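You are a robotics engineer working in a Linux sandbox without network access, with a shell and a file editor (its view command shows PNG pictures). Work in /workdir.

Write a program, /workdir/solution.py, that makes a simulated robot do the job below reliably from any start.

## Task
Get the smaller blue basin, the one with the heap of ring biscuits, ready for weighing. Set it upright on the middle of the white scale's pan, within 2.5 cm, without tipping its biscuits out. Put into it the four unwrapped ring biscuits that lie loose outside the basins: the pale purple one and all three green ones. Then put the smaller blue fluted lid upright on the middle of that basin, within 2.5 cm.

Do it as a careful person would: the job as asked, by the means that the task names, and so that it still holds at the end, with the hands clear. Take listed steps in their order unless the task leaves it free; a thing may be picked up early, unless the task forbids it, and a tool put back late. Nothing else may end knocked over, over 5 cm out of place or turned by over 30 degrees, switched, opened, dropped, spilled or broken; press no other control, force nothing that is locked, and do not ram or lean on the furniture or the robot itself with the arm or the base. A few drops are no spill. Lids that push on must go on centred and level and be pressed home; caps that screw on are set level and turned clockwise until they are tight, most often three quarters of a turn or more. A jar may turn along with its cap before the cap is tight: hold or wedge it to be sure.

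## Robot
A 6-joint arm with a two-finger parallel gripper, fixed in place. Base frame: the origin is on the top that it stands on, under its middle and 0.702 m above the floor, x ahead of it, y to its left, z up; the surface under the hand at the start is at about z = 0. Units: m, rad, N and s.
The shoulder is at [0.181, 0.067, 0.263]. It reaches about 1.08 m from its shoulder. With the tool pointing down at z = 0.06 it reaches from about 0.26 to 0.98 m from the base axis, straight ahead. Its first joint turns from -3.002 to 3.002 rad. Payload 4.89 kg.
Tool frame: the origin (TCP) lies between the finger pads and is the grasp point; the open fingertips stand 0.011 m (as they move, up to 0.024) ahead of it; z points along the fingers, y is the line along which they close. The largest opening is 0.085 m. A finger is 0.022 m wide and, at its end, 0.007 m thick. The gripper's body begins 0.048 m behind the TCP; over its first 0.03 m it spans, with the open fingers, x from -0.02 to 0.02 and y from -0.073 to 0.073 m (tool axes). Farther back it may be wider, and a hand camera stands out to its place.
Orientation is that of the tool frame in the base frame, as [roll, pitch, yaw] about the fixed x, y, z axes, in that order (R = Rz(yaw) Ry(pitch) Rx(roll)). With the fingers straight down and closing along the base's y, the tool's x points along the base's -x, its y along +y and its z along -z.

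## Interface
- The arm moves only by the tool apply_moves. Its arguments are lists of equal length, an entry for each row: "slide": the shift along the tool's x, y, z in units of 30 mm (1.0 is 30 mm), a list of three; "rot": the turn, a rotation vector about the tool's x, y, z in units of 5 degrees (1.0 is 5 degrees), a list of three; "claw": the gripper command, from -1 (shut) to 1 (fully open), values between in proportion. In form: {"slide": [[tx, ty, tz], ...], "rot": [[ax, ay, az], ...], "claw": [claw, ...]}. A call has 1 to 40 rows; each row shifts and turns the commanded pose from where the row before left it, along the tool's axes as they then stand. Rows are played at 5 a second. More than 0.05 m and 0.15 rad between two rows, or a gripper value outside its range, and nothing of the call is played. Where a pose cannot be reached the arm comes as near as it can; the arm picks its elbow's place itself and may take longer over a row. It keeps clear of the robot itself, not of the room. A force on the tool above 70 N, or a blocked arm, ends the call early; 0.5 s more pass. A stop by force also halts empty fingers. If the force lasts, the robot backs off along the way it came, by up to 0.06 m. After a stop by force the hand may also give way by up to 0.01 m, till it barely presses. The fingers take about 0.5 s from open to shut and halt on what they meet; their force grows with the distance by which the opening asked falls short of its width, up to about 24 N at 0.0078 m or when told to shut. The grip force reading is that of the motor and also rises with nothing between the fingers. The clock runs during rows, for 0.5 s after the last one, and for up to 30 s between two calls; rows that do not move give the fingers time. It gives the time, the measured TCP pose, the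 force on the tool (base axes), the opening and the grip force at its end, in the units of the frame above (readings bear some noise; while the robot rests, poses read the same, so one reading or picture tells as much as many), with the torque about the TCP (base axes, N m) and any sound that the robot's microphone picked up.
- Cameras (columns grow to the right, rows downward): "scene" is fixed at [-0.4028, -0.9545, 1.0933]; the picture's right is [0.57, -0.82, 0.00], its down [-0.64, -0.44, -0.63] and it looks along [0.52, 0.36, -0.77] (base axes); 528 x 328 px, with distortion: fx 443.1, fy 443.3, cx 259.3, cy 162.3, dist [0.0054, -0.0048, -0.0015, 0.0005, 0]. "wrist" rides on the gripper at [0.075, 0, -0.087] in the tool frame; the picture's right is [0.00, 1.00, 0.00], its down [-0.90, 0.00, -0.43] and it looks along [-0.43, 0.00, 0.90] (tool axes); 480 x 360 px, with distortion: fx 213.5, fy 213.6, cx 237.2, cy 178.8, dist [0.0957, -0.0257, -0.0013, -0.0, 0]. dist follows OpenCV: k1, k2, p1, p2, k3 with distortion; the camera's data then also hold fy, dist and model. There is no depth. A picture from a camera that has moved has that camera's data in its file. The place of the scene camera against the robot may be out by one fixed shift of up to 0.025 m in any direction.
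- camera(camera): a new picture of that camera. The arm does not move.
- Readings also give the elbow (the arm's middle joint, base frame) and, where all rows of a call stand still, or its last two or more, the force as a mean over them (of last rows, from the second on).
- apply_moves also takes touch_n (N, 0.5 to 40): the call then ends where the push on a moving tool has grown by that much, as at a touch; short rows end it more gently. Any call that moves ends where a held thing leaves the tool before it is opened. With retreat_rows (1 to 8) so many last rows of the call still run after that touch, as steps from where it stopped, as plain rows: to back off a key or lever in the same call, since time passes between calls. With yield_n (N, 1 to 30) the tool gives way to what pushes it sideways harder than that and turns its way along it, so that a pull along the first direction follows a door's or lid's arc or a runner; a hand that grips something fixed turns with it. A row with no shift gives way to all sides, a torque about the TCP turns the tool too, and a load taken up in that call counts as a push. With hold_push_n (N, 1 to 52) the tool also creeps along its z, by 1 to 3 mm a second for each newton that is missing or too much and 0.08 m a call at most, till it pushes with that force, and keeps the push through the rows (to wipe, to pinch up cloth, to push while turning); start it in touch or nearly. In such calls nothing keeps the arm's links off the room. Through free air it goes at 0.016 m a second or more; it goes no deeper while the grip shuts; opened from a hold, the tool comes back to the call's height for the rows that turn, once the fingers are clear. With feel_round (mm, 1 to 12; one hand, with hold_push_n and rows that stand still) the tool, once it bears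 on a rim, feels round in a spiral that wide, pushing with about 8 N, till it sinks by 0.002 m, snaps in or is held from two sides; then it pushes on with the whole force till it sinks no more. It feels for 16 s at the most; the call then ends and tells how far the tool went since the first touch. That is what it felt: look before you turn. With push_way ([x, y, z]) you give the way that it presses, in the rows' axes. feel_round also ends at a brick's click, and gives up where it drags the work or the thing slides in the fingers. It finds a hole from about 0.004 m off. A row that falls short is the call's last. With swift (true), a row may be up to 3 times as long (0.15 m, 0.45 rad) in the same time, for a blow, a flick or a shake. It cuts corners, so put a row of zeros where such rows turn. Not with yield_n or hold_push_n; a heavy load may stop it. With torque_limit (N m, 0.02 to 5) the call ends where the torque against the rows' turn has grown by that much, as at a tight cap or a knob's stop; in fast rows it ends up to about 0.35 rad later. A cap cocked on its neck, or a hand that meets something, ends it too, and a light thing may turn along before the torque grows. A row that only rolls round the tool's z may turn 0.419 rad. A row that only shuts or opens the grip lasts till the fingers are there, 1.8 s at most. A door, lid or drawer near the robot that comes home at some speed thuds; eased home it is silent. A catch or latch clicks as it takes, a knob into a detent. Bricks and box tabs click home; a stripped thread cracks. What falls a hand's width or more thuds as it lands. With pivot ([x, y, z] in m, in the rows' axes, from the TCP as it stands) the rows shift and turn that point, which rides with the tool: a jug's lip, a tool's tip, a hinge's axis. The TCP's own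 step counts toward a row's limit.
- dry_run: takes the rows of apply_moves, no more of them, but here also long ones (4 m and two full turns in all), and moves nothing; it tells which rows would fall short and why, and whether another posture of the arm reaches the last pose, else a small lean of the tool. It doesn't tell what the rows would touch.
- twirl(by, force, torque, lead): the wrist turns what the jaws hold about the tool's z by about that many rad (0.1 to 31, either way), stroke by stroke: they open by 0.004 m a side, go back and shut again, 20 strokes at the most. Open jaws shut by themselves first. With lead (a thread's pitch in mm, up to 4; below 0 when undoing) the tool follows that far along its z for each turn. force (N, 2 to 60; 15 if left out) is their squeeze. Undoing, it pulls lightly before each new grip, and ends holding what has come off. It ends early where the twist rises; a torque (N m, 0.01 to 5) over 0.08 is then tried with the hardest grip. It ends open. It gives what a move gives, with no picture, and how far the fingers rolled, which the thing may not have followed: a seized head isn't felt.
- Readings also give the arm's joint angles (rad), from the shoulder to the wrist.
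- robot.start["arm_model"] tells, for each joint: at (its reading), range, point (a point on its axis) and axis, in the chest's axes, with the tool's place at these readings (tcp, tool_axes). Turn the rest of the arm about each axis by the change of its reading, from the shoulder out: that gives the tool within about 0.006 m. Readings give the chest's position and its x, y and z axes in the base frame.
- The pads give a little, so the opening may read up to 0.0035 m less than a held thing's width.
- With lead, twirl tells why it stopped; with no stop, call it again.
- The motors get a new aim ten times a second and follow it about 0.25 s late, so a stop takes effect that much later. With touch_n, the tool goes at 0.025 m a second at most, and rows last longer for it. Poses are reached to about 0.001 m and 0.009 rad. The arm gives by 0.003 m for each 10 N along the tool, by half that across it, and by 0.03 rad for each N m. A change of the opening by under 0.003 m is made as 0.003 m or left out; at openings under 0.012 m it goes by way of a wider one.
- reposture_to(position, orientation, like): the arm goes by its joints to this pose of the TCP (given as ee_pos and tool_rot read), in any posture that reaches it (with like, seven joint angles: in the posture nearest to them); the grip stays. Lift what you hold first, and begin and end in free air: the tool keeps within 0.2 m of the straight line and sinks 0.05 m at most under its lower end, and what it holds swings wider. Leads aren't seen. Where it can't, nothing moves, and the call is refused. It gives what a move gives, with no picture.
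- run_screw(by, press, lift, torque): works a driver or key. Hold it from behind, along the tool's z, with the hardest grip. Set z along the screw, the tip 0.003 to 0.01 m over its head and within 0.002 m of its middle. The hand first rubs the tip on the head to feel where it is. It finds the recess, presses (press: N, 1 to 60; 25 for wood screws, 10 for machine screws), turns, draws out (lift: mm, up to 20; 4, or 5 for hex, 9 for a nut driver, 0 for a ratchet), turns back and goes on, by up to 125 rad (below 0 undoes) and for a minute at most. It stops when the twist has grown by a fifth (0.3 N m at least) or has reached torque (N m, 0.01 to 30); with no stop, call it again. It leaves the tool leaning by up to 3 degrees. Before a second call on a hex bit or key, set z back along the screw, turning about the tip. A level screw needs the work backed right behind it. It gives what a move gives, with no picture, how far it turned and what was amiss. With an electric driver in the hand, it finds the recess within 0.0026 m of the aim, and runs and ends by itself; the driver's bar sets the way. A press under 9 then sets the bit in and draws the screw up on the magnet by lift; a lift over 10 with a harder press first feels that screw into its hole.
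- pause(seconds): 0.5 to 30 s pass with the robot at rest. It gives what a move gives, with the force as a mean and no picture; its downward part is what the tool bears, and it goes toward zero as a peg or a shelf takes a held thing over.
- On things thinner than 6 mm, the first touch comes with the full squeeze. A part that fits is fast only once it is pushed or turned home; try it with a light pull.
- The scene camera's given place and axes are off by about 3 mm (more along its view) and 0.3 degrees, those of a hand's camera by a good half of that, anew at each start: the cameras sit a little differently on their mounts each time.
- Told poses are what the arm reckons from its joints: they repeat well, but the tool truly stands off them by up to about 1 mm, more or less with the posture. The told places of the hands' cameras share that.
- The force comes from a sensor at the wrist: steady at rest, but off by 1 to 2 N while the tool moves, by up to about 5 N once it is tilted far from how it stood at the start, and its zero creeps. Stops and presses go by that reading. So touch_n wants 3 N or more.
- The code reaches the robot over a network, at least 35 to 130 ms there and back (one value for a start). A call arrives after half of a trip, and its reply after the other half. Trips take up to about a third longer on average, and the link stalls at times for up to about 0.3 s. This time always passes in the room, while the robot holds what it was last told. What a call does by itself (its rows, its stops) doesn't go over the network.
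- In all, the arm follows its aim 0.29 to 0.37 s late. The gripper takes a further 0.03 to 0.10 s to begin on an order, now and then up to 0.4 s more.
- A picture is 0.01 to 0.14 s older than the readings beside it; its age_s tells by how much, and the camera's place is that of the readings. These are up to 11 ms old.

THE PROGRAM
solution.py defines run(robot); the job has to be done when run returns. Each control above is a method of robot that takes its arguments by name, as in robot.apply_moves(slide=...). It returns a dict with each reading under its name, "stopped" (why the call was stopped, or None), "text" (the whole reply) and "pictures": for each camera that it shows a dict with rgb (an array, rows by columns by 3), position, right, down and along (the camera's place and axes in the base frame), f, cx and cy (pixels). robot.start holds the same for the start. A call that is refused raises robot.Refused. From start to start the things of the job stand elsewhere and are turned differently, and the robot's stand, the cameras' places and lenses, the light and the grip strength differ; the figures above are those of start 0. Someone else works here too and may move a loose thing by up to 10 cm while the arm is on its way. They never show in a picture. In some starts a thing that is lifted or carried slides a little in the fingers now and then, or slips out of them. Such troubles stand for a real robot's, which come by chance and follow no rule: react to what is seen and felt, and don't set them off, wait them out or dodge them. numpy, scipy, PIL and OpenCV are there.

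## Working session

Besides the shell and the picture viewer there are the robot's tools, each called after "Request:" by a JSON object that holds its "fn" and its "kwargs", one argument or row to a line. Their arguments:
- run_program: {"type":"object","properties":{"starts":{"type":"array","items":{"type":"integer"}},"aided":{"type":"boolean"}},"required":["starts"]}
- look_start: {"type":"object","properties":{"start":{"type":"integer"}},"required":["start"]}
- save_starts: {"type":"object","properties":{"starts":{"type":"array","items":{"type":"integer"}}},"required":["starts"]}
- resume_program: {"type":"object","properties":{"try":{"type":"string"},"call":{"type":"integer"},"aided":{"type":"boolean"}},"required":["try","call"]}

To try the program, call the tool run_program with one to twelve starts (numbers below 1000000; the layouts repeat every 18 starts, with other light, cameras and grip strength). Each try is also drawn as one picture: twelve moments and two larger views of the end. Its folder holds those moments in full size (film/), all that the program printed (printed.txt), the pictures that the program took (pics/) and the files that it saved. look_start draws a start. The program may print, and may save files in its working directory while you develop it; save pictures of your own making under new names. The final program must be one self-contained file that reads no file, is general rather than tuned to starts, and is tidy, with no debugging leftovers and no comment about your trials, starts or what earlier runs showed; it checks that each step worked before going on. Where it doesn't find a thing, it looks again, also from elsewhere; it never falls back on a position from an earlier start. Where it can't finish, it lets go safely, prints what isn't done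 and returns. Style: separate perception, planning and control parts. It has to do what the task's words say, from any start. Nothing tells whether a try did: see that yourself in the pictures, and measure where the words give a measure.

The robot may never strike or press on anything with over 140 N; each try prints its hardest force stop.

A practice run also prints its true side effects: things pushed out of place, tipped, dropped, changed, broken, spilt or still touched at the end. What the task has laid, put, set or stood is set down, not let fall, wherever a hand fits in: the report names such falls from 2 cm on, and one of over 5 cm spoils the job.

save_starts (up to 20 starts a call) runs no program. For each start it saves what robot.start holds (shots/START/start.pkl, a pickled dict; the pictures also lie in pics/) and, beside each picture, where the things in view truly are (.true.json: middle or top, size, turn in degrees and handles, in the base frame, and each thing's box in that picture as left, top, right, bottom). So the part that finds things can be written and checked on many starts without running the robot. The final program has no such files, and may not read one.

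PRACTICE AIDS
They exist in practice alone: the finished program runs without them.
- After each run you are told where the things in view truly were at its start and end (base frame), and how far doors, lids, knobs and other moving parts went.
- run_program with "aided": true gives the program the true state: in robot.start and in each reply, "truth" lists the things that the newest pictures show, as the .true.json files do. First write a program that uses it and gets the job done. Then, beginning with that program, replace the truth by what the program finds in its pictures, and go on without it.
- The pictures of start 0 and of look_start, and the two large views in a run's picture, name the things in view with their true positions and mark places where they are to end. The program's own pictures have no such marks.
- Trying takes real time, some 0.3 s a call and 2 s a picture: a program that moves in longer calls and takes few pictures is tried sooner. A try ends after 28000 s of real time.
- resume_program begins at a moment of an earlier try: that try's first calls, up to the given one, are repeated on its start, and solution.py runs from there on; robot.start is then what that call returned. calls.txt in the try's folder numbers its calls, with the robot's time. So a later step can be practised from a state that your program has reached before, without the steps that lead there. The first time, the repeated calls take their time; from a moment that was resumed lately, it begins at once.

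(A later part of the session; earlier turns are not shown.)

```bash
cd /workdir && ls && cat runs/051_start134/log.txt | head -150
```

```text
build.sh
dev
faults.sh
pics
runs
shots
solution.py
src
start0
view
1 picture scene ['survey', '_look_at_scene', 'picture']
   search scale (3.6s): [ 0.1926 -0.8412  0.043 ] yaw 15.0 tilt 0.0 match 0.95 err [-2.4 -5.2 -0. ] dyaw -1.0
   search basin (1.9s): [ 4.074e-01 -4.504e-01 -1.000e-04] yaw 134.6 tilt 0.0 match 0.95 err [-6.6 -8.4 -0.1] dyaw -0.4
   search lid (1.7s): [ 0.3659 -0.762  -0.0015] yaw 131.7 tilt 0.0 match 0.89 err [-5.1  4.  -7.5] dyaw -0.3
   rings (0.9s): g [ 0.161 -0.601  0.003] 1.15, p [ 0.448 -0.57   0.003] 1.17, g [ 0.542 -0.518  0.003] 1.20, g [ 0.635 -0.772  0.003] 1.38, g [ 0.758 -0.844  0.003] 1.91
3 t=9.9 <lambda>>survey>follow rows=4 p=[0.4222, -0.3153, 0.4004] rpy=[-180.0, 0.0, 180.0] F=[-1.1, -0.3, -0.7] T=[0.03, -0.18, 0.0] gap=0.0852 sq=0.0  
5 t=13.4 _take_pair>reach>follow rows=14 p=[0.1551, -0.7478, 0.4664] rpy=[-180.0, 8.0, 129.0] F=[-1.2, -0.1, 0.0] T=[0.0, -0.16, 0.0] gap=0.0852 sq=0.0  
6 picture wrist ['_check', '_take_pair', 'picture']
7 t=15.2 _take_pair>go>follow rows=5 p=[0.1092, -0.7851, 0.4664] rpy=[180.0, 8.0, 129.0] F=[-1.6, 0.1, -0.7] T=[-0.02, -0.23, 0.03] gap=0.0852 sq=0.1  
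8 picture wrist ['_check', '_take_pair', 'picture']
   confirm scale (0.4s): [ 0.1935 -0.8371  0.043 ] yaw 16.2 tilt 0.0 match 0.98 err [-1.5 -1.1  0. ] dyaw 0.2
   search scale (0.5s): [ 0.1935 -0.8371  0.043 ] yaw 16.2 tilt 0.0 match 0.98 err [-1.5 -1.1  0. ] dyaw 0.2
   confirm lid (0.3s): [ 0.3693 -0.7665  0.0016] yaw 131.7 tilt 0.0 match 0.89 err [-1.7 -0.5 -4.4] dyaw -0.3
   search lid (0.4s): [ 0.3693 -0.7665  0.0016] yaw 131.7 tilt 0.0 match 0.89 err [-1.7 -0.5 -4.4] dyaw -0.3
   rings (1.1s): p [-0.127 -1.274  0.012] 1.95, p [-0.108 -1.101  0.038] 2.19, g [-0.059 -0.934  0.003] 2.26, p [-0.048 -1.09   0.031] 2.15, p [-0.013 -1.103  0.02 ] 1.69, p [-0.004 -0.927  0.021] 2.27, p [ 0.002 -1.035  0.045] 2.32, p [ 0.034 -1.125  0.016] 2.32, g [ 0.068 -0.959  0.013] 2.11, p [ 0.079 -1.003  0.02 ] 2.15, g [ 0.162 -0.604  0.009] -0.28, p [ 0.451 -0.565  0.002] 0.85, g [ 0.542 -0.517  0.009] 1.10, g [ 0.65  -0.77  -0.005] 1.63
10 t=19.6 _take_pair>reach>follow rows=6 p=[0.1736, -0.6657, 0.3989] rpy=[-180.0, -12.0, 129.0] F=[-0.8, -0.1, 0.1] T=[0.0, -0.1, 0.0] gap=0.0852 sq=0.1  
11 picture wrist ['_overview', '_take_pair', 'picture']
12 t=21.3 _take_pair>go>follow rows=5 p=[0.2199, -0.6268, 0.3989] rpy=[-180.0, -12.0, 130.0] F=[-0.4, 0.6, -0.3] T=[-0.09, -0.05, 0.01] gap=0.0852 sq=0.1  
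13 picture wrist ['_overview', '_take_pair', 'picture']
   confirm basin (0.4s): [ 0.4101 -0.4421  0.004 ] yaw 135.2 tilt 0.0 match 0.95 err [-3.9 -0.1  4. ] dyaw 0.2
   search basin (0.5s): [ 0.4101 -0.4421  0.004 ] yaw 135.2 tilt 0.0 match 0.95 err [-3.9 -0.1  4. ] dyaw 0.2
   confirm lid (0.3s): [ 0.3692 -0.7664  0.0055] yaw 132.0 tilt 0.0 match 0.88 err [-1.8 -0.4 -0.5] dyaw -0.0
   search lid (0.4s): [ 0.3692 -0.7664  0.0055] yaw 132.0 tilt 0.0 match 0.88 err [-1.8 -0.4 -0.5] dyaw -0.0
   rings (1.0s): g [-0.058 -0.933  0.003] 2.09, p [-0.045 -1.087  0.034] 2.15, p [-0.011 -1.099  0.023] 2.16, p [ 0.003 -1.034  0.044] 2.23, p [-0.002 -0.925  0.023] 2.52, p [-0.001 -0.923  0.025] 2.48, g [ 0.163 -0.603  0.009] 0.18, g [ 0.545 -0.515  0.007] 1.07
15 t=26.2 _take_pair>reach>follow rows=9 p=[0.0045, -0.6329, 0.5483] rpy=[180.0, -12.0, 110.0] F=[-0.6, 1.0, -0.4] T=[-0.11, -0.06, 0.01] gap=0.0852 sq=0.0  
16 picture wrist ['_overview', '_take_pair', 'picture']
17 t=27.9 _take_pair>go>follow rows=5 p=[-0.0521, -0.6538, 0.5492] rpy=[180.0, -12.0, 110.0] F=[-0.2, 0.8, -0.6] T=[-0.08, -0.01, 0.02] gap=0.0852 sq=0.0  
18 picture wrist ['_overview', '_take_pair', 'picture']
   confirm basin (0.4s): [ 0.4077 -0.4408  0.0063] yaw 135.3 tilt 0.0 match 0.94 err [-6.3  1.2  6.3] dyaw 0.3
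   search basin (0.5s): [ 0.4077 -0.4408  0.0063] yaw 135.3 tilt 0.0 match 0.94 err [-6.3  1.2  6.3] dyaw 0.3
   rings (1.0s): p [-0.59  -0.914 -0.002] 2.21, g [-0.494 -1.076  0.019] 2.95, p [-0.484 -0.992  0.012] 2.68, p [-0.445 -1.11   0.007] 2.48, p [-0.385 -1.124  0.014] 2.38, p [-0.003 -0.928  0.015] 2.68, p [ 0.003 -1.038  0.039] 2.42, g [ 0.069 -0.96   0.011] 2.31, p [ 0.081 -1.004  0.017] 2.32, g [ 0.165 -0.603  0.004] 1.29, g [ 0.554 -0.513 -0.003] 1.21
20 t=32.8 _take_pair>reach>follow rows=11 p=[0.3055, -0.6883, 0.4225] rpy=[180.0, 7.0, 112.0] F=[-2.0, -0.1, -0.6] T=[-0.01, -0.3, 0.03] gap=0.0852 sq=0.0  
21 picture wrist ['_overview', '_take_pair', 'picture']
22 t=34.5 _take_pair>go>follow rows=5 p=[0.3607, -0.6667, 0.4238] rpy=[180.0, 7.0, 112.0] F=[-1.7, 0.3, -0.9] T=[-0.07, -0.24, 0.03] gap=0.0852 sq=0.0  
23 picture wrist ['_overview', '_take_pair', 'picture']
   confirm lid (0.3s): [ 0.3693 -0.7663  0.0078] yaw 131.9 tilt 0.0 match 0.87 err [-1.7 -0.3  1.8] dyaw -0.1
   search lid (0.4s): [ 0.3693 -0.7663  0.0078] yaw 131.9 tilt 0.0 match 0.87 err [-1.7 -0.3  1.8] dyaw -0.1
   rings (1.0s): p [-0.136 -1.288  0.003] 2.05, p [-0.041 -1.081  0.04 ] 2.22, p [-0.035 -1.144  0.033] 2.22, p [-0.012 -1.104  0.018] 2.35, p [ 0.004 -1.034  0.046] 2.30, p [ 0.001 -0.923  0.027] 2.74, p [ 0.035 -1.124  0.017] 2.74, g [ 0.07  -0.958  0.016] 2.34, p [ 0.081 -0.999  0.025] 2.37, p [ 0.454 -0.565  0.   ] 0.42, g [ 0.547 -0.515  0.004] 0.47, g [ 0.645 -0.77  -0.   ] 1.48
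25 t=38.4 _take_pair>reach>follow rows=7 p=[0.4581, -0.6267, 0.3987] rpy=[-180.0, -13.0, 125.0] F=[-0.7, 0.1, -0.3] T=[0.01, -0.07, 0.0] gap=0.0852 sq=0.1  
26 picture wrist ['_overview', '_take_pair', 'picture']
27 t=40.2 _take_pair>go>follow rows=5 p=[0.5077, -0.5926, 0.3984] rpy=[180.0, -12.0, 125.0] F=[-0.8, 0.8, 0.0] T=[-0.1, -0.11, 0.0] gap=0.0852 sq=0.0  
28 picture wrist ['_overview', '_take_pair', 'picture']
   confirm lid (0.3s): [ 0.369  -0.7687  0.0058] yaw 131.4 tilt 0.0 match 0.83 err [-2.  -2.7 -0.2] dyaw -0.6
   search lid (0.4s): [ 0.369  -0.7687  0.0058] yaw 131.4 tilt 0.0 match 0.83 err [-2.  -2.7 -0.2] dyaw -0.6
   rings (1.0s): g [ 0.166 -0.605  0.014] -0.28, p [ 0.454 -0.566  0.003] 0.38, g [ 0.547 -0.516  0.005] 0.43, g [ 0.642 -0.769  0.007] 1.50
30 t=44.1 _take_pair>reach>follow rows=7 p=[0.5098, -0.6367, 0.4403] rpy=[-180.0, 17.0, 127.0] F=[-1.5, -0.9, -0.9] T=[0.08, -0.24, 0.08] gap=0.0852 sq=0.1  
31 picture wrist ['_overview', '_take_pair', 'picture']
32 t=45.9 _take_pair>go>follow rows=5 p=[0.5576, -0.6001, 0.4398] rpy=[180.0, 18.0, 127.0] F=[-2.7, -0.5, -0.4] T=[0.02, -0.41, 0.11] gap=0.0852 sq=0.0  
33 picture wrist ['_overview', '_take_pair', 'picture']
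   confirm lid (0.4s): [ 0.3679 -0.77    0.0046] yaw 131.3 tilt 0.0 match 0.86 err [-3.1 -4.  -1.4] dyaw -0.7
   search lid (0.5s): [ 0.3679 -0.77    0.0046] yaw 131.3 tilt 0.0 match 0.86 err [-3.1 -4.  -1.4] dyaw -0.7
   rings (1.0s): g [ 0.642 -0.771  0.004] 1.61
35 t=50.8 _take_pair>reach>follow rows=10 p=[0.4574, -0.4712, 0.1748] rpy=[-180.0, -12.0, 128.0] F=[-1.2, 0.7, -0.4] T=[-0.07, -0.15, 0.0] gap=0.0852 sq=0.0  
36 picture wrist ['_check', '_take_pair', 'picture']
37 t=52.3 _take_pair>go>follow rows=4 p=[0.4249, -0.4963, 0.1749] rpy=[-180.0, -12.0, 128.0] F=[0.0, 0.6, -0.7] T=[-0.02, 0.03, 0.02] gap=0.0852 sq=0.0  
38 picture wrist ['_check', '_take_pair', 'picture']
   confirm basin (0.6s): [ 0.4136 -0.4422  0.0037] yaw 135.1 tilt 0.0 match 0.92 err [-0.4 -0.2  3.7] dyaw 0.1
   search basin (0.7s): [ 0.4136 -0.4422  0.0037] yaw 135.1 tilt 0.0 match 0.92 err [-0.4 -0.2  3.7] dyaw 0.1
39 t=54.8 _work_a_round>set_basin_on_scale>open rows=2 p=[0.4248, -0.4966, 0.1749] rpy=[180.0, -12.0, 129.0] F=[-1.0, 0.4, -0.7] T=[-0.03, -0.11, 0.01] gap=0.0423 sq=0.1  
41 t=59.0 set_basin_on_scale>reach>follow rows=17 p=[0.4821, -0.5109, 0.1065] rpy=[-145.0, 0.0, 45.0] F=[0.1, 1.3, 0.2] T=[-0.12, 0.02, 0.12] gap=0.0423 sq=0.0  
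42 picture wrist ['_take', 'glance', 'picture']
   confirm basin (0.4s): [ 0.4163 -0.4429  0.0023] yaw 135.1 tilt 0.0 match 0.96 err [ 2.3 -0.9  2.3] dyaw 0.1
43 t=61.1 _take>go>follow rows=4 p=[0.4736, -0.4998, 0.0813] rpy=[-145.0, 0.0, 45.0] F=[0.5, 1.1, -0.9] T=[-0.04, 0.14, 0.13] gap=0.0423 sq=0.1  
44 t=63.3 set_basin_on_scale>_take>feel_toward rows=8 p=[0.4603, -0.4868, 0.0568] rpy=[-145.0, 0.0, 45.0] F=[0.5, 1.6, -0.1] T=[-0.14, 0.1, 0.13] gap=0.0423 sq=0.1  
45 t=64.8 set_basin_on_scale>_take>grip_firmly rows=2 p=[0.4602, -0.4867, 0.0569] rpy=[-145.0, 0.0, 45.0] F=[0.8, 1.5, 0.4] T=[-0.1, 0.21, 0.12] gap=0.0148 sq=30.6  
46 t=66.5 set_basin_on_scale>carry>follow rows=5 p=[0.46, -0.4865, 0.0848] rpy=[-145.0, 0.0, 45.0] F=[0.4, 0.7, -1.6] T=[-0.07, 0.04, 0.08] gap=0.0148 sq=30.9  
48 t=69.1 reach>carry>follow rows=4 p=[0.4426, -0.4986, 0.0937] rpy=[-146.0, -0.0, 48.0] F=[0.5, 1.2, -1.3] T=[-0.14, 0.03, 0.12] gap=0.0148 sq=31.2  
49 t=71.3 reach>carry>follow rows=8 p=[0.3932, -0.5375, 0.1154] rpy=[-148.0, -0.0, 57.0] F=[0.7, 1.0, -1.4] T=[-0.11, 0.07, 0.14] gap=0.0148 sq=30.6  
50 t=73.2 reach>carry>follow rows=6 p=[0.3639, -0.5659, 0.1148] rpy=[-149.0, -1.0, 63.0] F=[0.0, 1.2, -1.2] T=[-0.13, -0.03, 0.11] gap=0.0148 sq=30.4  
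51 t=75.0 reach>carry>follow rows=6 p=[0.3394, -0.5955, 0.1145] rpy=[-149.0, 0.0, 70.0] F=[0.4, 1.0, -1.6] T=[-0.08, 0.04, 0.07] gap=0.0148 sq=30.8  
52 t=77.3 reach>carry>follow rows=8 p=[0.3067, -0.6456, 0.1146] rpy=[-150.0, 0.0, 79.0] F=[0.2, 0.7, -1.6] T=[-0.06, 0.02, 0.07] gap=0.0148 sq=30.4  
53 t=79.2 reach>carry>follow rows=6 p=[0.29, -0.6802, 0.1347] rpy=[-149.0, 0.0, 85.0] F=[-0.3, 0.9, -2.0] T=[-0.05, 0.0, 0.07] gap=0.0148 sq=31.1  
54 t=81.0 reach>carry>follow rows=6 p=[0.2752, -0.7177, 0.135] rpy=[-149.0, 1.0, 91.0] F=[-0.2, 0.4, -1.7] T=[0.01, -0.02, 0.05] gap=0.0148 sq=30.8  
55 t=83.3 reach>carry>follow rows=8 p=[0.2594, -0.778, 0.1246] rpy=[-146.0, 0.0, 100.0] F=[-0.6, -0.3, -1.4] T=[0.11, -0.1, 0.0] gap=0.0148 sq=30.8  
56 t=85.0 reach>carry>follow rows=5 p=[0.2564, -0.7979, 0.1434] rpy=[-146.0, 0.0, 103.0] F=[-0.6, 0.2, -2.0] T=[0.05, -0.05, 0.04] gap=0.0148 sq=30.4  
57 t=87.2 reach>carry>follow rows=8 p=[0.2535, -0.8197, 0.1253] rpy=[-145.0, 0.0, 106.0] F=[-0.5, -0.1, -2.1] T=[0.07, -0.03, 0.02] gap=0.0148 sq=30.4  
58 picture wrist ['set_basin_on_scale', 'glance', 'picture']
   confirm scale (0.4s): [ 0.1963 -0.8351  0.043 ] yaw 16.3 tilt 0.0 match 0.97 err [1.3 0.9 0. ] dyaw 0.3
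59 t=89.2 _set_down>go>follow rows=4 p=[0.254, -0.819, 0.1171] rpy=[-145.0, -0.0, 106.0] F=[-0.7, -0.7, -2.0] T=[0.15, -0.07, -0.03] gap=0.0148 sq=31.4  
60 t=91.5 set_basin_on_scale>_set_down>feel_toward rows=16 p=[0.2536, -0.8203, 0.1016] rpy=[-145.0, -0.0, 106.0] F=[-0.5, -1.1, -1.6] T=[0.1, 0.05, -0.04] gap=0.0148 sq=30.7 stopped in row 9: the force on the tool changed by as much as was asked; the commanded pose now lies on the row's line, as far along as the tool got 
61 t=92.8 _leave>_release>open rows=2 p=[0.254, -0.8199, 0.1012] rpy=[-145.0, 0.0, 106.0] F=[0.1, -0.5, -0.6] T=[0.09, 0.11, -0.02] gap=0.042 sq=0.0  
62 t=94.4 _leave>go>follow rows=5 p=[0.2866, -0.81, 0.1506] rpy=[-145.0, 0.0, 106.0] F=[-0.6, -0.5, -1.3] T=[0.07, 0.09, -0.02] gap=0.042 sq=0.1  
64 t=97.0 _take_pair>reach>follow rows=8 p=[0.2171, -0.8576, 0.2275] rpy=[180.0, -3.0, 99.0] F=[-1.3, -0.3, -0.5] T=[0.05, -0.17, -0.02] gap=0.042 sq=0.1  
65 picture wrist ['_check', '_take_pair', 'picture']
66 t=98.6 _take_pair>go>follow rows=4 p=[0.1766, -0.8651, 0.2263] rpy=[180.0, -3.0, 99.0] F=[-1.4, 0.5, 0.0] T=[-0.08, -0.22, -0.01] gap=0.042 sq=0.1  
67 picture wrist ['_check', '_take_pair', 'picture']
   confirm basin (0.6s): [ 0.1926 -0.8378  0.0453] yaw -164.0 tilt 0.0 match 0.88 err [-0.4  0.2  2.3] dyaw 0.0
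   search basin (0.7s): [ 0.1926 -0.8378  0.0453] yaw -164.0 tilt 0.0 match 0.88 err [-0.4  0.2  2.3] dyaw 0.0
69 t=102.3 _take_pair>reach>follow rows=7 p=[0.1541, -0.6616, 0.1829] rpy=[180.0, -12.0, 100.0] F=[-1.2, 0.0, -0.2] T=[0.02, -0.17, -0.01] gap=0.042 sq=0.0  
70 picture wrist ['_check_ring', '_take_pair', 'picture']
71 t=103.9 _take_pair>go>follow rows=4 p=[0.1956, -0.6544, 0.1828] rpy=[180.0, -12.0, 100.0] F=[-1.4, 0.2, -0.7] T=[-0.01, -0.22, -0.02] gap=0.042 sq=0.0  
72 picture wrist ['_check_ring', '_take_pair', 'picture']
   rings (0.5s): g [ 0.164 -0.604  0.007] -1.18
73 t=106.0 _add_ring>take_ring>open rows=2 p=[0.1954, -0.6544, 0.1829] rpy=[180.0, -12.0, 100.0] F=[-1.3, 0.0, -0.6] T=[0.02, -0.2, -0.02] gap=0.0559 sq=0.0  
75 t=108.5 take_ring>reach>follow rows=6 p=[0.1647, -0.6038, 0.0828] rpy=[-180.0, 0.0, 105.0] F=[-1.7, -0.2, -0.9] T=[0.04, -0.27, 0.03] gap=0.0559 sq=0.2  
76 picture wrist ['take_ring', 'glance_at_ring', 'picture']
   rings (0.2s): g [ 0.165 -0.604  0.007] -1.14
77 t=110.2 take_ring>go>follow rows=4 p=[0.1645, -0.604, 0.051] rpy=[180.0, -0.0, 105.0] F=[-0.7, -0.2, -0.1] T=[0.04, -0.1, 0.01] gap=0.0559 sq=0.1  
78 t=113.2 _add_ring>take_ring>feel_toward rows=13 p=[0.1647, -0.6038, 0.0261] rpy=[180.0, 0.0, 105.0] F=[-1.4, -1.0, 0.1] T=[0.09, -0.25, 0.01] gap=0.0559 sq=0.1 stopped in row 12: the force on the tool changed by as much as was asked; the commanded pose now lies on the row's line, as far along as the tool got 
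79 t=114.7 take_ring>go>follow rows=4 p=[0.1646, -0.6037, 0.0304] rpy=[180.0, 0.0, 105.0] F=[-1.8, 0.7, -1.0] T=[-0.09, -0.26, 0.0] gap=0.0559 sq=0.0  
80 t=116.0 _add_ring>take_ring>grip_gently rows=2 p=[0.1647, -0.6037, 0.0303] rpy=[-180.0, 0.0, 105.0] F=[-1.7, 0.0, -1.1] T=[-0.01, -0.25, 0.0] gap=0.0367 sq=6.0  
81 t=117.7 lay_ring_in_basin>go>follow rows=5 p=[0.1648, -0.6036, 0.0578] rpy=[-180.0, 0.0, 105.0] F=[-1.1, 0.0, -1.6] T=[0.01, -0.17, -0.01] gap=0.0367 sq=5.9  
83 t=120.0 reach>carry>follow rows=6 p=[0.1078, -0.6575, 0.1137] rpy=[-180.0, -1.0, 83.0] F=[-0.8, 0.1, -1.3] T=[-0.01, -0.12, 0.0] gap=0.0367 sq=6.4  
84 t=121.8 reach>carry>follow rows=6 p=[0.0916, -0.7233, 0.1675] rpy=[-179.0, -1.0, 55.0] F=[-0.9, 0.6, -1.0] T=[-0.1, -0.12, -0.02] gap=0.0367 sq=6.0  
85 t=123.7 reach>carry>follow rows=6 p=[0.1334, -0.7894, 0.2173] rpy=[-177.0, -1.0, 27.0] F=[-1.7, 0.1, -1.1] T=[0.0, -0.24, 0.0] gap=0.0367 sq=6.2  
86 t=125.8 reach>carry>follow rows=7 p=[0.1675, -0.8149, 0.1594] rpy=[-176.0, 0.0, 16.0] F=[-1.1, -0.6, -1.0] T=[0.09, -0.17, -0.01] gap=0.0367 sq=5.5  
87 picture wrist ['lay_ring_in_basin', 'glance', 'picture']
   confirm basin (0.5s): [ 0.1939 -0.8379  0.0453] yaw -164.1 tilt 0.0 match 0.95 err [0.9 0.1 2.3] dyaw -0.1
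88 t=128.1 lay_ring_in_basin>go>follow rows=5 p=[0.1673, -0.8147, 0.1093] rpy=[-177.0, -0.0, 16.0] F=[-1.1, 0.0, -0.5] T=[-0.01, -0.16, 0.02] gap=0.0367 sq=6.1  
89 t=133.3 _add_ring>lay_ring_in_basin>feel_toward rows=34 p=[0.1673, -0.8158, 0.0848] rpy=[-177.0, -0.0, 16.0] F=[-1.5, -0.3, -0.8] T=[0.07, -0.19, -0.01] gap=0.0367 sq=6.1 stopped in row 24: the force on the tool changed by as much as was asked; the commanded pose now lies on the row's line, as far along as the tool got 
90 t=134.6 lay_ring_in_basin>_release>open rows=2 p=[0.1674, -0.8158, 0.0848] rpy=[-177.0, -0.0, 16.0] F=[-1.3, -0.4, -1.1] T=[0.07, -0.18, 0.0] gap=0.0449 sq=0.2  
91 t=136.4 lay_ring_in_basin>go>follow rows=5 p=[0.1679, -0.8146, 0.1595] rpy=[-177.0, 0.0, 16.0] F=[-1.7, -0.1, -1.8] T=[0.03, -0.25, -0.01] gap=0.0449 sq=0.0  
93 t=138.5 _take_pair>reach>follow rows=6 p=[0.135, -0.8254, 0.2142] rpy=[180.0, -12.0, 9.0] F=[-1.0, 0.0, -1.0] T=[-0.01, -0.18, 0.01] gap=0.0449 sq=0.2  
94 picture wrist ['_check', '_take_pair', 'picture']
95 t=140.1 _take_pair>go>follow rows=4 p=[0.1426, -0.8672, 0.2141] rpy=[-180.0, -13.0, 9.0] F=[-1.7, 1.0, -1.1] T=[-0.15, -0.29, -0.03] gap=0.0449 sq=0.1  
96 picture wrist ['_check', '_take_pair', 'picture']
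   confirm basin (0.5s): [ 0.1932 -0.8391  0.0462] yaw -163.8 tilt 0.0 match 0.92 err [ 0.2 -1.1  3.2] dyaw 0.2
   search basin (0.6s): [ 0.1932 -0.8391  0.0462] yaw -163.8 tilt 0.0 match 0.92 err [ 0.2 -1.1  3.2] dyaw 0.2
98 t=144.1 _take_pair>reach>follow rows=11 p=[0.4203, -0.6141, 0.1717] rpy=[180.0, -12.0, 35.0] F=[-1.7, -0.2, -0.7] T=[0.04, -0.27, -0.01] gap=0.0449 sq=0.1  
99 picture wrist ['_check_ring', '_take_pair', 'picture']
100 t=145.7 _take_pair>go>follow rows=4 p=[0.3972, -0.5802, 0.1725] rpy=[-180.0, -13.0, 35.0] F=[-2.0, -0.1, -0.9] T=[0.02, -0.33, -0.03] gap=0.0449 sq=0.0  
101 picture wrist ['_check_ring', '_take_pair', 'picture']
   rings (0.8s): p [ 0.456 -0.566  0.002] -0.04, g [ 0.549 -0.517  0.002] 0.02
102 t=148.2 _add_ring>take_ring>open rows=2 p=[0.3972, -0.5802, 0.1724] rpy=[-180.0, -13.0, 35.0] F=[-2.0, 0.2, -0.8] T=[-0.02, -0.32, -0.03] gap=0.0559 sq=0.1  
104 t=150.5 take_ring>reach>follow rows=6 p=[0.4562, -0.5661, 0.078] rpy=[180.0, 0.0, 45.0] F=[-1.2, -0.1, -0.3] T=[0.03, -0.17, 0.02] gap=0.0559 sq=0.1  
105 picture wrist ['take_ring', 'glance_at_ring', 'picture']
   rings (0.2s): p [ 0.456 -0.566  0.002] 0.11
106 t=152.3 take_ring>go>follow rows=4 p=[0.4563, -0.5664, 0.0454] rpy=[180.0, -0.0, 45.0] F=[-1.1, -0.2, -0.9] T=[0.02, -0.15, 0.0] gap=0.0559 sq=0.1  
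107 t=155.4 _add_ring>take_ring>feel_toward rows=13 p=[0.4562, -0.5664, 0.0199] rpy=[180.0, -0.0, 45.0] F=[-1.2, -0.3, -0.5] T=[0.04, -0.18, -0.01] gap=0.0559 sq=0.3 stopped in row 13: the force on the tool changed by as much as was asked; the commanded pose now lies on the row's line, as far along as the tool got 
108 t=156.9 take_ring>go>follow rows=4 p=[0.4562, -0.5665, 0.0241] rpy=[180.0, -0.0, 45.0] F=[-1.0, 0.5, -1.1] T=[-0.06, -0.12, -0.02] gap=0.0559 sq=0.1  
109 t=158.2 _add_ring>take_ring>grip_gently rows=2 p=[0.4563, -0.5665, 0.024] rpy=[-180.0, 0.0, 45.0] F=[-1.2, -0.4, -0.4] T=[0.07, -0.16, 0.0] gap=0.0337 sq=5.5  
110 t=159.8 lay_ring_in_basin>go>follow rows=5 p=[0.4563, -0.5664, 0.052] rpy=[-180.0, 0.0, 45.0] F=[-1.6, 0.0, -1.1] T=[0.02, -0.25, -0.01] gap=0.0337 sq=5.4  
112 t=162.1 reach>carry>follow rows=6 p=[0.3445, -0.5519, 0.0517] rpy=[-180.0, 0.0, 40.0] F=[-0.8, 0.1, -0.6] T=[0.0, -0.13, -0.01] gap=0.0337 sq=5.3  
113 t=164.2 reach>carry>follow rows=7 p=[0.2134, -0.599, 0.0844] rpy=[-180.0, 0.0, 30.0] F=[-1.0, 0.2, -1.2] T=[-0.01, -0.15, 0.0] gap=0.0337 sq=5.7  
114 t=166.0 reach>carry>follow rows=6 p=[0.1705, -0.6883, 0.1619] rpy=[180.0, -0.0, 23.0] F=[-1.8, -0.2, -0.9] T=[0.03, -0.24, 0.0] gap=0.0337 sq=6.1  
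115 t=167.9 reach>carry>follow rows=6 p=[0.1666, -0.7934, 0.2281] rpy=[-180.0, 0.0, 17.0] F=[-1.4, -0.9, -1.4] T=[0.14, -0.21, 0.0] gap=0.0337 sq=5.1  
116 t=169.9 reach>carry>follow rows=7 p=[0.1707, -0.8257, 0.1599] rpy=[180.0, 0.0, 16.0] F=[-0.9, -0.4, -0.7] T=[0.06, -0.12, 0.01] gap=0.0337 sq=5.7  
117 picture wrist ['lay_ring_in_basin', 'glance', 'picture']
   confirm basin (0.5s): [ 0.1939 -0.8383  0.0456] yaw -164.0 tilt 0.0 match 0.95 err [ 0.9 -0.3  2.6] dyaw -0.0
118 t=172.2 lay_ring_in_basin>go>follow rows=5 p=[0.1697, -0.8248, 0.1176] rpy=[-180.0, 0.0, 16.0] F=[-1.7, -0.4, -0.6] T=[0.06, -0.24, 0.02] gap=0.0337 sq=5.5  
119 t=179.1 _add_ring>lay_ring_in_basin>feel_toward rows=34 p=[0.1705, -0.8247, 0.0838] rpy=[-180.0, 0.0, 16.0] F=[-1.2, 0.2, -0.4] T=[-0.01, -0.19, 0.01] gap=0.0337 sq=5.3 stopped in row 31: the force on the tool changed by as much as was asked; the commanded pose now lies on the row's line, as far along as the tool got 
120 t=180.3 lay_ring_in_basin>_release>open rows=2 p=[0.1705, -0.8247, 0.0838] rpy=[-180.0, 0.0, 16.0] F=[-1.2, 0.1, -0.8] T=[-0.01, -0.19, 0.01] gap=0.042 sq=0.1  
121 t=182.0 lay_ring_in_basin>go>follow rows=5 p=[0.1696, -0.825, 0.1595] rpy=[-180.0, 0.0, 16.0] F=[-0.8, -0.5, -1.7] T=[0.08, -0.11, -0.01] gap=0.042 sq=0.0  
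123 t=184.2 _take_pair>reach>follow rows=6 p=[0.1363, -0.8266, 0.2147] rpy=[-180.0, -12.0, 9.0] F=[-0.3, -0.3, -1.0] T=[0.01, -0.09, 0.02] gap=0.042 sq=0.1  
124 picture wrist ['_check', '_take_pair', 'picture']
125 t=185.7 _take_pair>go>follow rows=4 p=[0.1428, -0.8684, 0.2154] rpy=[-180.0, -12.0, 9.0] F=[-1.7, 0.0, -1.0] T=[-0.01, -0.27, -0.01] gap=0.042 sq=0.1  
126 picture wrist ['_check', '_take_pair', 'picture']
   confirm basin (0.6s): [ 0.1931 -0.839   0.0461] yaw -163.8 tilt 0.0 match 0.93 err [ 0.1 -1.   3.1] dyaw 0.2
   search basin (0.7s): [ 0.1931 -0.839   0.0461] yaw -163.8 tilt 0.0 match 0.93 err [ 0.1 -1.   3.1] dyaw 0.2
128 t=190.6 _take_pair>reach>follow rows=13 p=[0.5017, -0.551, 0.1716] rpy=[180.0, -13.0, 13.0] F=[-1.5, 0.1, -0.6] T=[-0.04, -0.25, 0.0] gap=0.042 sq=0.0  
```

```bash
cd /workdir && cat src/b2_finders.py
```

```text
def ramp(values, low, high):
    """Zero up to low, one from high on, and in proportion between them."""
    return np.clip((values - low) / (high - low), 0, 1)


def blur(image, sigma):
    return cv2.GaussianBlur(image.astype(np.float32), (0, 0), sigma)


def plastic_blue(rgb):
    """How much colours are like the basin's and lid's, gloss included; the sheet's blue is deeper."""
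    red, green, blue = np.moveaxis(rgb + 1, -1, 0)
    matt = ramp(green / blue, 0.44, 0.52) * ramp(1 - red / blue, 0.2, 0.35) * ramp(blue, 35, 55)
    return np.maximum(matt * ramp(blue / green, 1.0, 1.1), ramp(green, 170, 200) * ramp(blue / red, 1.0, 1.1))


def plain_white(rgb):
    """How much colours are like the pan's, in the light or in the shade."""
    least, most = rgb.min(axis=-1), rgb.max(axis=-1) + 1
    return ramp(least / most, 0.62, 0.74) * ramp(least, 25, 45)


class TopView:
    """A picture redrawn as seen from straight over a plane, on a grid round the plane's origin."""

    def __init__(self, picture, plane, reach, cell):
        self.plane, self.cell, self.middle = plane, cell, int(reach / cell)
        steps = np.arange(-self.middle, self.middle + 1) * cell
        self.points = plane.place(np.stack(np.broadcast_arrays(steps[:, None], steps, 0.0), axis=-1))
        fineness = cell * picture.focal[0] / norm(plane.origin - picture.camera.origin)
        self.rgb = picture.sample(blur(picture.rgb, max(0.3, 0.4 * fineness)), picture.project(self.points))
        self.seen = ndimage.binary_erosion(picture.shows(self.points)).astype(np.float32)

    def gather(self, image, offsets, weights=1.0):
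        """For each cell, the weighted mean of an image at offsets in the plane from that cell."""
        cells = np.round(offsets[:, :2] / self.cell).astype(int)
        half = np.abs(cells).max()
        kernel = np.zeros((2 * half + 1, 2 * half + 1), np.float32)
        np.add.at(kernel, tuple((cells + half).T), weights / len(cells))
        return cv2.filter2D(image.astype(np.float32), -1, kernel, borderType=cv2.BORDER_CONSTANT)


def edge_directions(rgb, sigma):
    """The cosine and sine of twice the direction across edges, fading to zero where there is none."""
    levels = np.log(blur(rgb, sigma) + 15)
    first, second = np.gradient(levels, axis=(0, 1))
    a, b, c = (blur(product.sum(axis=-1), sigma) for product in (first * first, second * second, first * second))
    return np.stack([a - b, 2 * c], axis=-1) / (a + b + 0.012 ** 2)[..., None]


class Finder:
    """Finds a thing by its outline and colour: roughly in a top view, then by fitting its edges."""
    GOOD_MATCH = 0.6
    SURE_MATCH = 0.8

    def __init__(self, shape, colour, face, profile, period, levels, play=1.0):
        self.shape = shape
        self.colour = colour
        self.face = face            # points at the outline's height where that colour shows
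        self.period = period        # the turn after which the thing looks the same
        self.levels = levels        # heights that its origin is likely to have
        self.leeway = np.array([0.02, 0.02, 0.002 * play, 0.01 * play, 0.01 * play, 0.2])   # of shift and turn
        self.contours = np.array([at_height(shape.outline * part, z) for part, z in [(1, shape.edge_z), *profile]])
        along = np.roll(shape.outline, -1, axis=0) - np.roll(shape.outline, 1, axis=0)
        self.facing = np.arctan2(-along[:, 0], along[:, 1])

    def confirm(self, pictures, guess, reach=0.02, least_seen=0.15):
        """The thing's frame within some reach of a guess, or None; a part of it in view will do."""
        guess = guess.levelled()
        roughs = self._rough_frames(pictures[0], guess, reach, 0.002, np.radians(np.arange(-16, 17, 2)))
        frames = [self._fit(pictures, rough) for rough in [guess, *roughs]]
        scores = [self._match(pictures, frame, least_seen) - 3 * norm(frame.origin - guess.origin) for frame in frames]
        best = frames[np.argmax(scores)]
        return best if self._match(pictures, best, least_seen) > self.GOOD_MATCH else None

    def search(self, pictures, guess=None):
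        """The frame of the thing if it is well in view, near a guess or, on a surer match, far from it; or None."""
        frame = guess and self.confirm(pictures, guess, 0.04, 0.6)
        best = self._match(pictures, frame, 0.6) if frame else self.GOOD_MATCH
        for level in self.levels:
            if best > self.SURE_MATCH:
                break
            plane = Frame.level(pictures[0].view_middle() + level * UP, 0.0)
            for rough in self._rough_frames(pictures[0], plane, 0.7, 0.005, np.arange(0, self.period, np.radians(5))):
                fitted = self._fit(pictures, rough)
                match = self._match(pictures, fitted, 0.6)
                if match > best and (match > self.SURE_MATCH or guess is None or is_near(fitted, guess, 0.15)):
                    best, frame = match, fitted
        return frame

    def _rough_frames(self, picture, plane, reach, cell, yaws):
        """The best few frames in a plane, within some reach of its origin and turned by one of the yaws."""
        size = norm(self.shape.outline).max()
        view = TopView(picture, plane.backed_off(-self.shape.edge_z), reach + size, cell)
        directions = edge_directions(view.rgb, 0.7) * view.seen[..., None]
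        colour = self.colour(view.rgb) * view.seen
        scores = []
        for yaw in yaws:
            turned = Frame.level(np.zeros(3), yaw)
            edge, face = self.shape.edge(turned), turned.place(at_height(self.face, 0.0))
            twice = 2 * (yaw + self.facing)
            agreement = (view.gather(directions[..., 0], edge, np.cos(twice))
                         + view.gather(directions[..., 1], edge, np.sin(twice)))
            share = view.gather(colour, face) / (view.gather(view.seen, face) + 0.01)
            scores.append(agreement / (view.gather(view.seen, edge) + 0.2) * share ** 3)
        scores = np.array(scores) * (norm(view.points - view.plane.origin) < reach)
        peaks = np.argwhere((scores == ndimage.maximum_filter(scores, 5)) & (scores > max(0.2, 0.7 * scores.max())))
        peaks = sorted(peaks, key=lambda peak: -scores[tuple(peak)])[:3]
        return [plane @ Frame.level([(i - view.middle) * cell, (j - view.middle) * cell, 0], yaws[k])
                for k, i, j in peaks]

    def _silhouette(self, picture, frame):
        """The thing's own points that bound it in a picture and are in view, their pixels, and the way out."""
        pixels = picture.project(frame.place(self.contours))
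        along = np.roll(pixels[0], -1, axis=0) - np.roll(pixels[0], 1, axis=0)
        outward = along[:, ::-1] * (-1, 1) / (norm(along)[:, None] + 1e-9)
        outermost = np.sum(pixels * outward, axis=-1).argmax(axis=0), np.arange(len(outward))
        in_view = picture.shows(frame.place(self.contours[outermost]))
        return self.contours[outermost][in_view], pixels[outermost][in_view], outward[in_view]

    def _fit(self, pictures, rough):
        """Move a frame till its outline lies on the pictures' edges, and no more than that needs."""
        def moved(change):
            return rough @ Frame(change[:3], turn(change[3:]))

        def misfit(change, targets):
            gaps = [np.sum((picture.project(moved(change).place(points)) - pixels) * outward, axis=1)
                    for picture, points, pixels, outward in targets]
            return np.concatenate(gaps + [change / self.leeway / 3] * 9)

        change = np.zeros(6)
        for span in (0.007, 0.004, 0.002):
            targets = [(picture, *self._edges_near(picture, moved(change), span)) for picture in pictures]
            change = least_squares(misfit, change, args=(targets,), loss="soft_l1", f_scale=0.5, max_nfev=12,
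                                   x_scale=(1, 1, 1, 10, 10, 10)).x
        frame = moved(change)
        return frame.levelled() if frame.tilt < np.radians(3) else frame

    def _edges_near(self, picture, frame, span):
        """The silhouette, with each pixel moved onto the likeliest edge within a span of it."""
        points, pixels, outward = self._silhouette(picture, frame)
        reach = max(2.0, span * picture.focal[0] / norm(frame.origin - picture.camera.origin))
        offsets = np.arange(-reach - 3, reach + 1.1, 0.25)
        profiles = picture.sample(blur(picture.rgb, 0.7), pixels[:, None] + offsets[:, None] * outward[:, None])
        steps = profiles[:, 12:-4] - profiles[:, 8:-8]
        strength = np.sqrt(norm(steps)) * (0.2 + self.colour(profiles[:, :-16]))
        best = offsets[10:-6][(strength * np.exp(-0.5 * (offsets[10:-6] / reach) ** 2)).argmax(axis=1)]
        return points, pixels + best[:, None] * outward, outward

    def _match(self, pictures, frame, least_seen):
        """From zero to one, how well the pictures show the thing at a frame."""
        agreements, colours = [], []
        for picture in pictures:
            _, pixels, outward = self._silhouette(picture, frame)
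            directions = picture.sample(edge_directions(picture.rgb, 0.8), pixels[:, None])[:, 0]
            twice = 2 * np.arctan2(outward[:, 0], outward[:, 1])
            agreements += list(np.sum(directions * heading(twice)[:, :2], axis=1))
            face = frame.place(at_height(self.face, self.shape.edge_z))
            colours += list(self.colour(picture.read(picture.rgb, face[picture.shows(face)]).astype(float)))
        if len(agreements) < least_seen * len(pictures) * len(self.facing) or not colours:
            return 0.0
        return np.mean(agreements) * np.mean(colours) ** 3


FINDERS = {
    BASIN: Finder(BASIN, plastic_blue, BASIN_OUTLINE * 0.92, [], np.pi, (0.0, PAN_Z, 0.02)),
    LID: Finder(LID, plastic_blue, np.vstack([LID.outline[::3] * part for part in (0.85, 0.6, 0.35)]),
                [(0.88, 0.015), (0.7, 0.025)], np.pi, (0.006, PAN_Z + BASIN_LEDGE_Z, 0.03, 0.055, 0.08)),
    SCALE: Finder(SCALE, plain_white, box_outline(0.048, 0.055, 0.02) + (0.0, 0.008),
                  [(0.97, -0.010), (0.94, -0.030)], 2 * np.pi, (PAN_Z,), play=0.02)}


@dataclass(eq=False)
class Ring:
    """A ring biscuit as seen; a doubt under one says that it is unwrapped."""
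    frame: Frame
    colour: str
    doubt: float
    width: float = RING_WIDTHS["green"]

    @property
    def bare(self):
        return self.doubt < 1

    def distance(self, place):
        return norm((self.frame.origin - place)[:2])


def paleness(rgb):
    return np.log(rgb.min(axis=-1) + 20.0)


def pale_spots(picture, height):
    """The places at a height where something of a ring's size is paler than most of what is round it."""
    plane = Frame.level(picture.view_middle() + height * UP, 0.0)
    view = TopView(picture, plane, min(0.8, 2.2 * picture.camera.origin[2]), 0.002)
    pale = paleness(view.rgb)
    steps = [(view.gather(pale, np.vstack([sector * 0.010, sector * 0.013])) - view.gather(pale, sector * 0.024))
             * (view.gather(view.seen, sector * 0.024) > 0.99)
             for sector in heading(np.arange(24) * np.pi / 12).reshape(8, 3, 3)]
    score = np.sort(steps, axis=0)[2] * view.seen
    return view.points[(score == ndimage.maximum_filter(score, 11)) & (score > 0.3)]


class Spokes:
    """A picture read along level spokes from the middle of a pale spot, to tell what lies there."""
    ANGLES = np.arange(32) * np.pi / 16
    RADII = np.arange(0, 0.0451, 0.0005)

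    def __init__(self, picture, spot):
        self.middle = spot
        image = blur(picture.rgb, 0.3)
        for _ in range(3):
            points = self.middle + heading(self.ANGLES)[:, None] * self.RADII[:, None]
            self.rgb, self.seen = picture.sample(image, picture.project(points)), picture.shows(points)
            self.whole = self.seen[:, self._band(0.012, 0.027)].all(axis=1)
            shift_x, shift_y, self.radius = self._fit_outline()
            self.middle = self.middle + (shift_x, shift_y, 0)
        self.sight = (self.middle - picture.camera.origin) / (self.middle - picture.camera.origin)[2]
        self.pale = paleness(self.rgb)
        self.body = self.pale[:, self._band(0.008, 0.013)].mean(axis=1)
        self.hole = np.median(self.body) - self.pale[:, self._band(0, 0.005)].min()
        self.tint = np.log(np.median(self.rgb[:, self._band(0.008, 0.014)], axis=(0, 1)) + 1)

    def _band(self, inner, outer):
        return (self.RADII >= inner) & (self.RADII <= outer)

    def _fit_outline(self):
        """The shift of the middle and the radius of the slight oval at which the paleness ends."""
        fall = -ndimage.gaussian_filter1d(self.rgb.min(axis=-1), 2, axis=1, order=1)
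        edges = self.RADII[(fall * np.exp(-0.5 * ((self.RADII - RING_RADIUS) / 0.007) ** 2)).argmax(axis=1)]
        waves = np.column_stack([heading(self.ANGLES)[:, :2], np.ones(32), heading(2 * self.ANGLES)[:, :2]])
        stiffness, fit = np.diag([0.01, 0.01, 0.01, 4, 4]), np.array([0, 0, RING_RADIUS, 0, 0])
        for _ in range(6):
            weighted = waves.T * self.whole / np.hypot(1, (waves @ fit - edges) / 0.0007)
            fit = np.linalg.solve(weighted @ waves + stiffness, weighted @ edges)
        return fit[:3]

    @property
    def is_ring(self):
        """Whether this is an evenly pale thing of a ring's size with a hole."""
        return (self.whole.mean() > 0.6 and abs(self.radius - RING_RADIUS) < 0.004 and self.hole > 0.25
                and np.ptp(np.percentile(self.body[self.whole], [10, 90])) < 0.6 and np.ptp(self.tint) < 0.4)

    @property
    def colour(self):
        red, green, blue = self.tint
        return "green" if green - (red + blue) / 2 > 0.02 else "purple"

    @property
    def width(self):
        """Too narrow a grip would crush a ring, so for the smaller width colour and outline must agree."""
        return RING_WIDTHS[self.colour] if self.radius < RING_RADIUS else max(RING_WIDTHS.values())

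    @property
    def doubt(self):
        """Film glints round a ring, lays a haze on the table there and lightens the hole."""
        skirt = self.pale[self.whole][:, self._band(0.022, 0.027)]
        table = np.percentile(self.pale[self.seen & self._band(0.026, 0.045)], 15)
        glints = np.percentile(skirt.max(axis=1), 60) - np.median(self.body)
        haze = np.median(skirt.mean(axis=1)) - table
        return 2.6 + 2.0 * glints + 1.3 * haze - 0.4 * self.hole


def find_rings(pictures, level=TABLE_Z):
    """The rings in one picture, taken to lie at a level, or in a pair, which tells their own."""
    rings = []
    for spot in pale_spots(pictures[0], level + RING.edge_z):
        first = Spokes(pictures[0], spot)
        if not first.is_ring:
            continue
        middle = first.middle
        if len(pictures) > 1 and (second := Spokes(pictures[1], middle)).is_ring:
            parting = first.sight - second.sight
            rise = (second.middle - first.middle) @ parting / (parting @ parting)
            middle = middle + first.sight * rise
        rings.append(Ring(Frame.level(middle - RING.edge_z * UP, 0.0), first.colour, first.doubt, first.width))
    return rings


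class Heap:
    """The relief of the biscuits in the basin, in the basin's frame."""

    def __init__(self):
        self.relief = Relief()

    @classmethod
    def seen(cls, basin, picture, points, noise):
        heap, local = cls(), basin.local(points)
        red, _, blue = picture.read(picture.rgb, points).T
        biscuit = (outside_box(local, BASIN_MOUTH) < 0) & (local[:, 2] < BASIN_RIM_Z + 0.02) & (red > 0.62 * blue)
        heap.relief.absorb(local[biscuit], noise[biscuit])
        return heap
```

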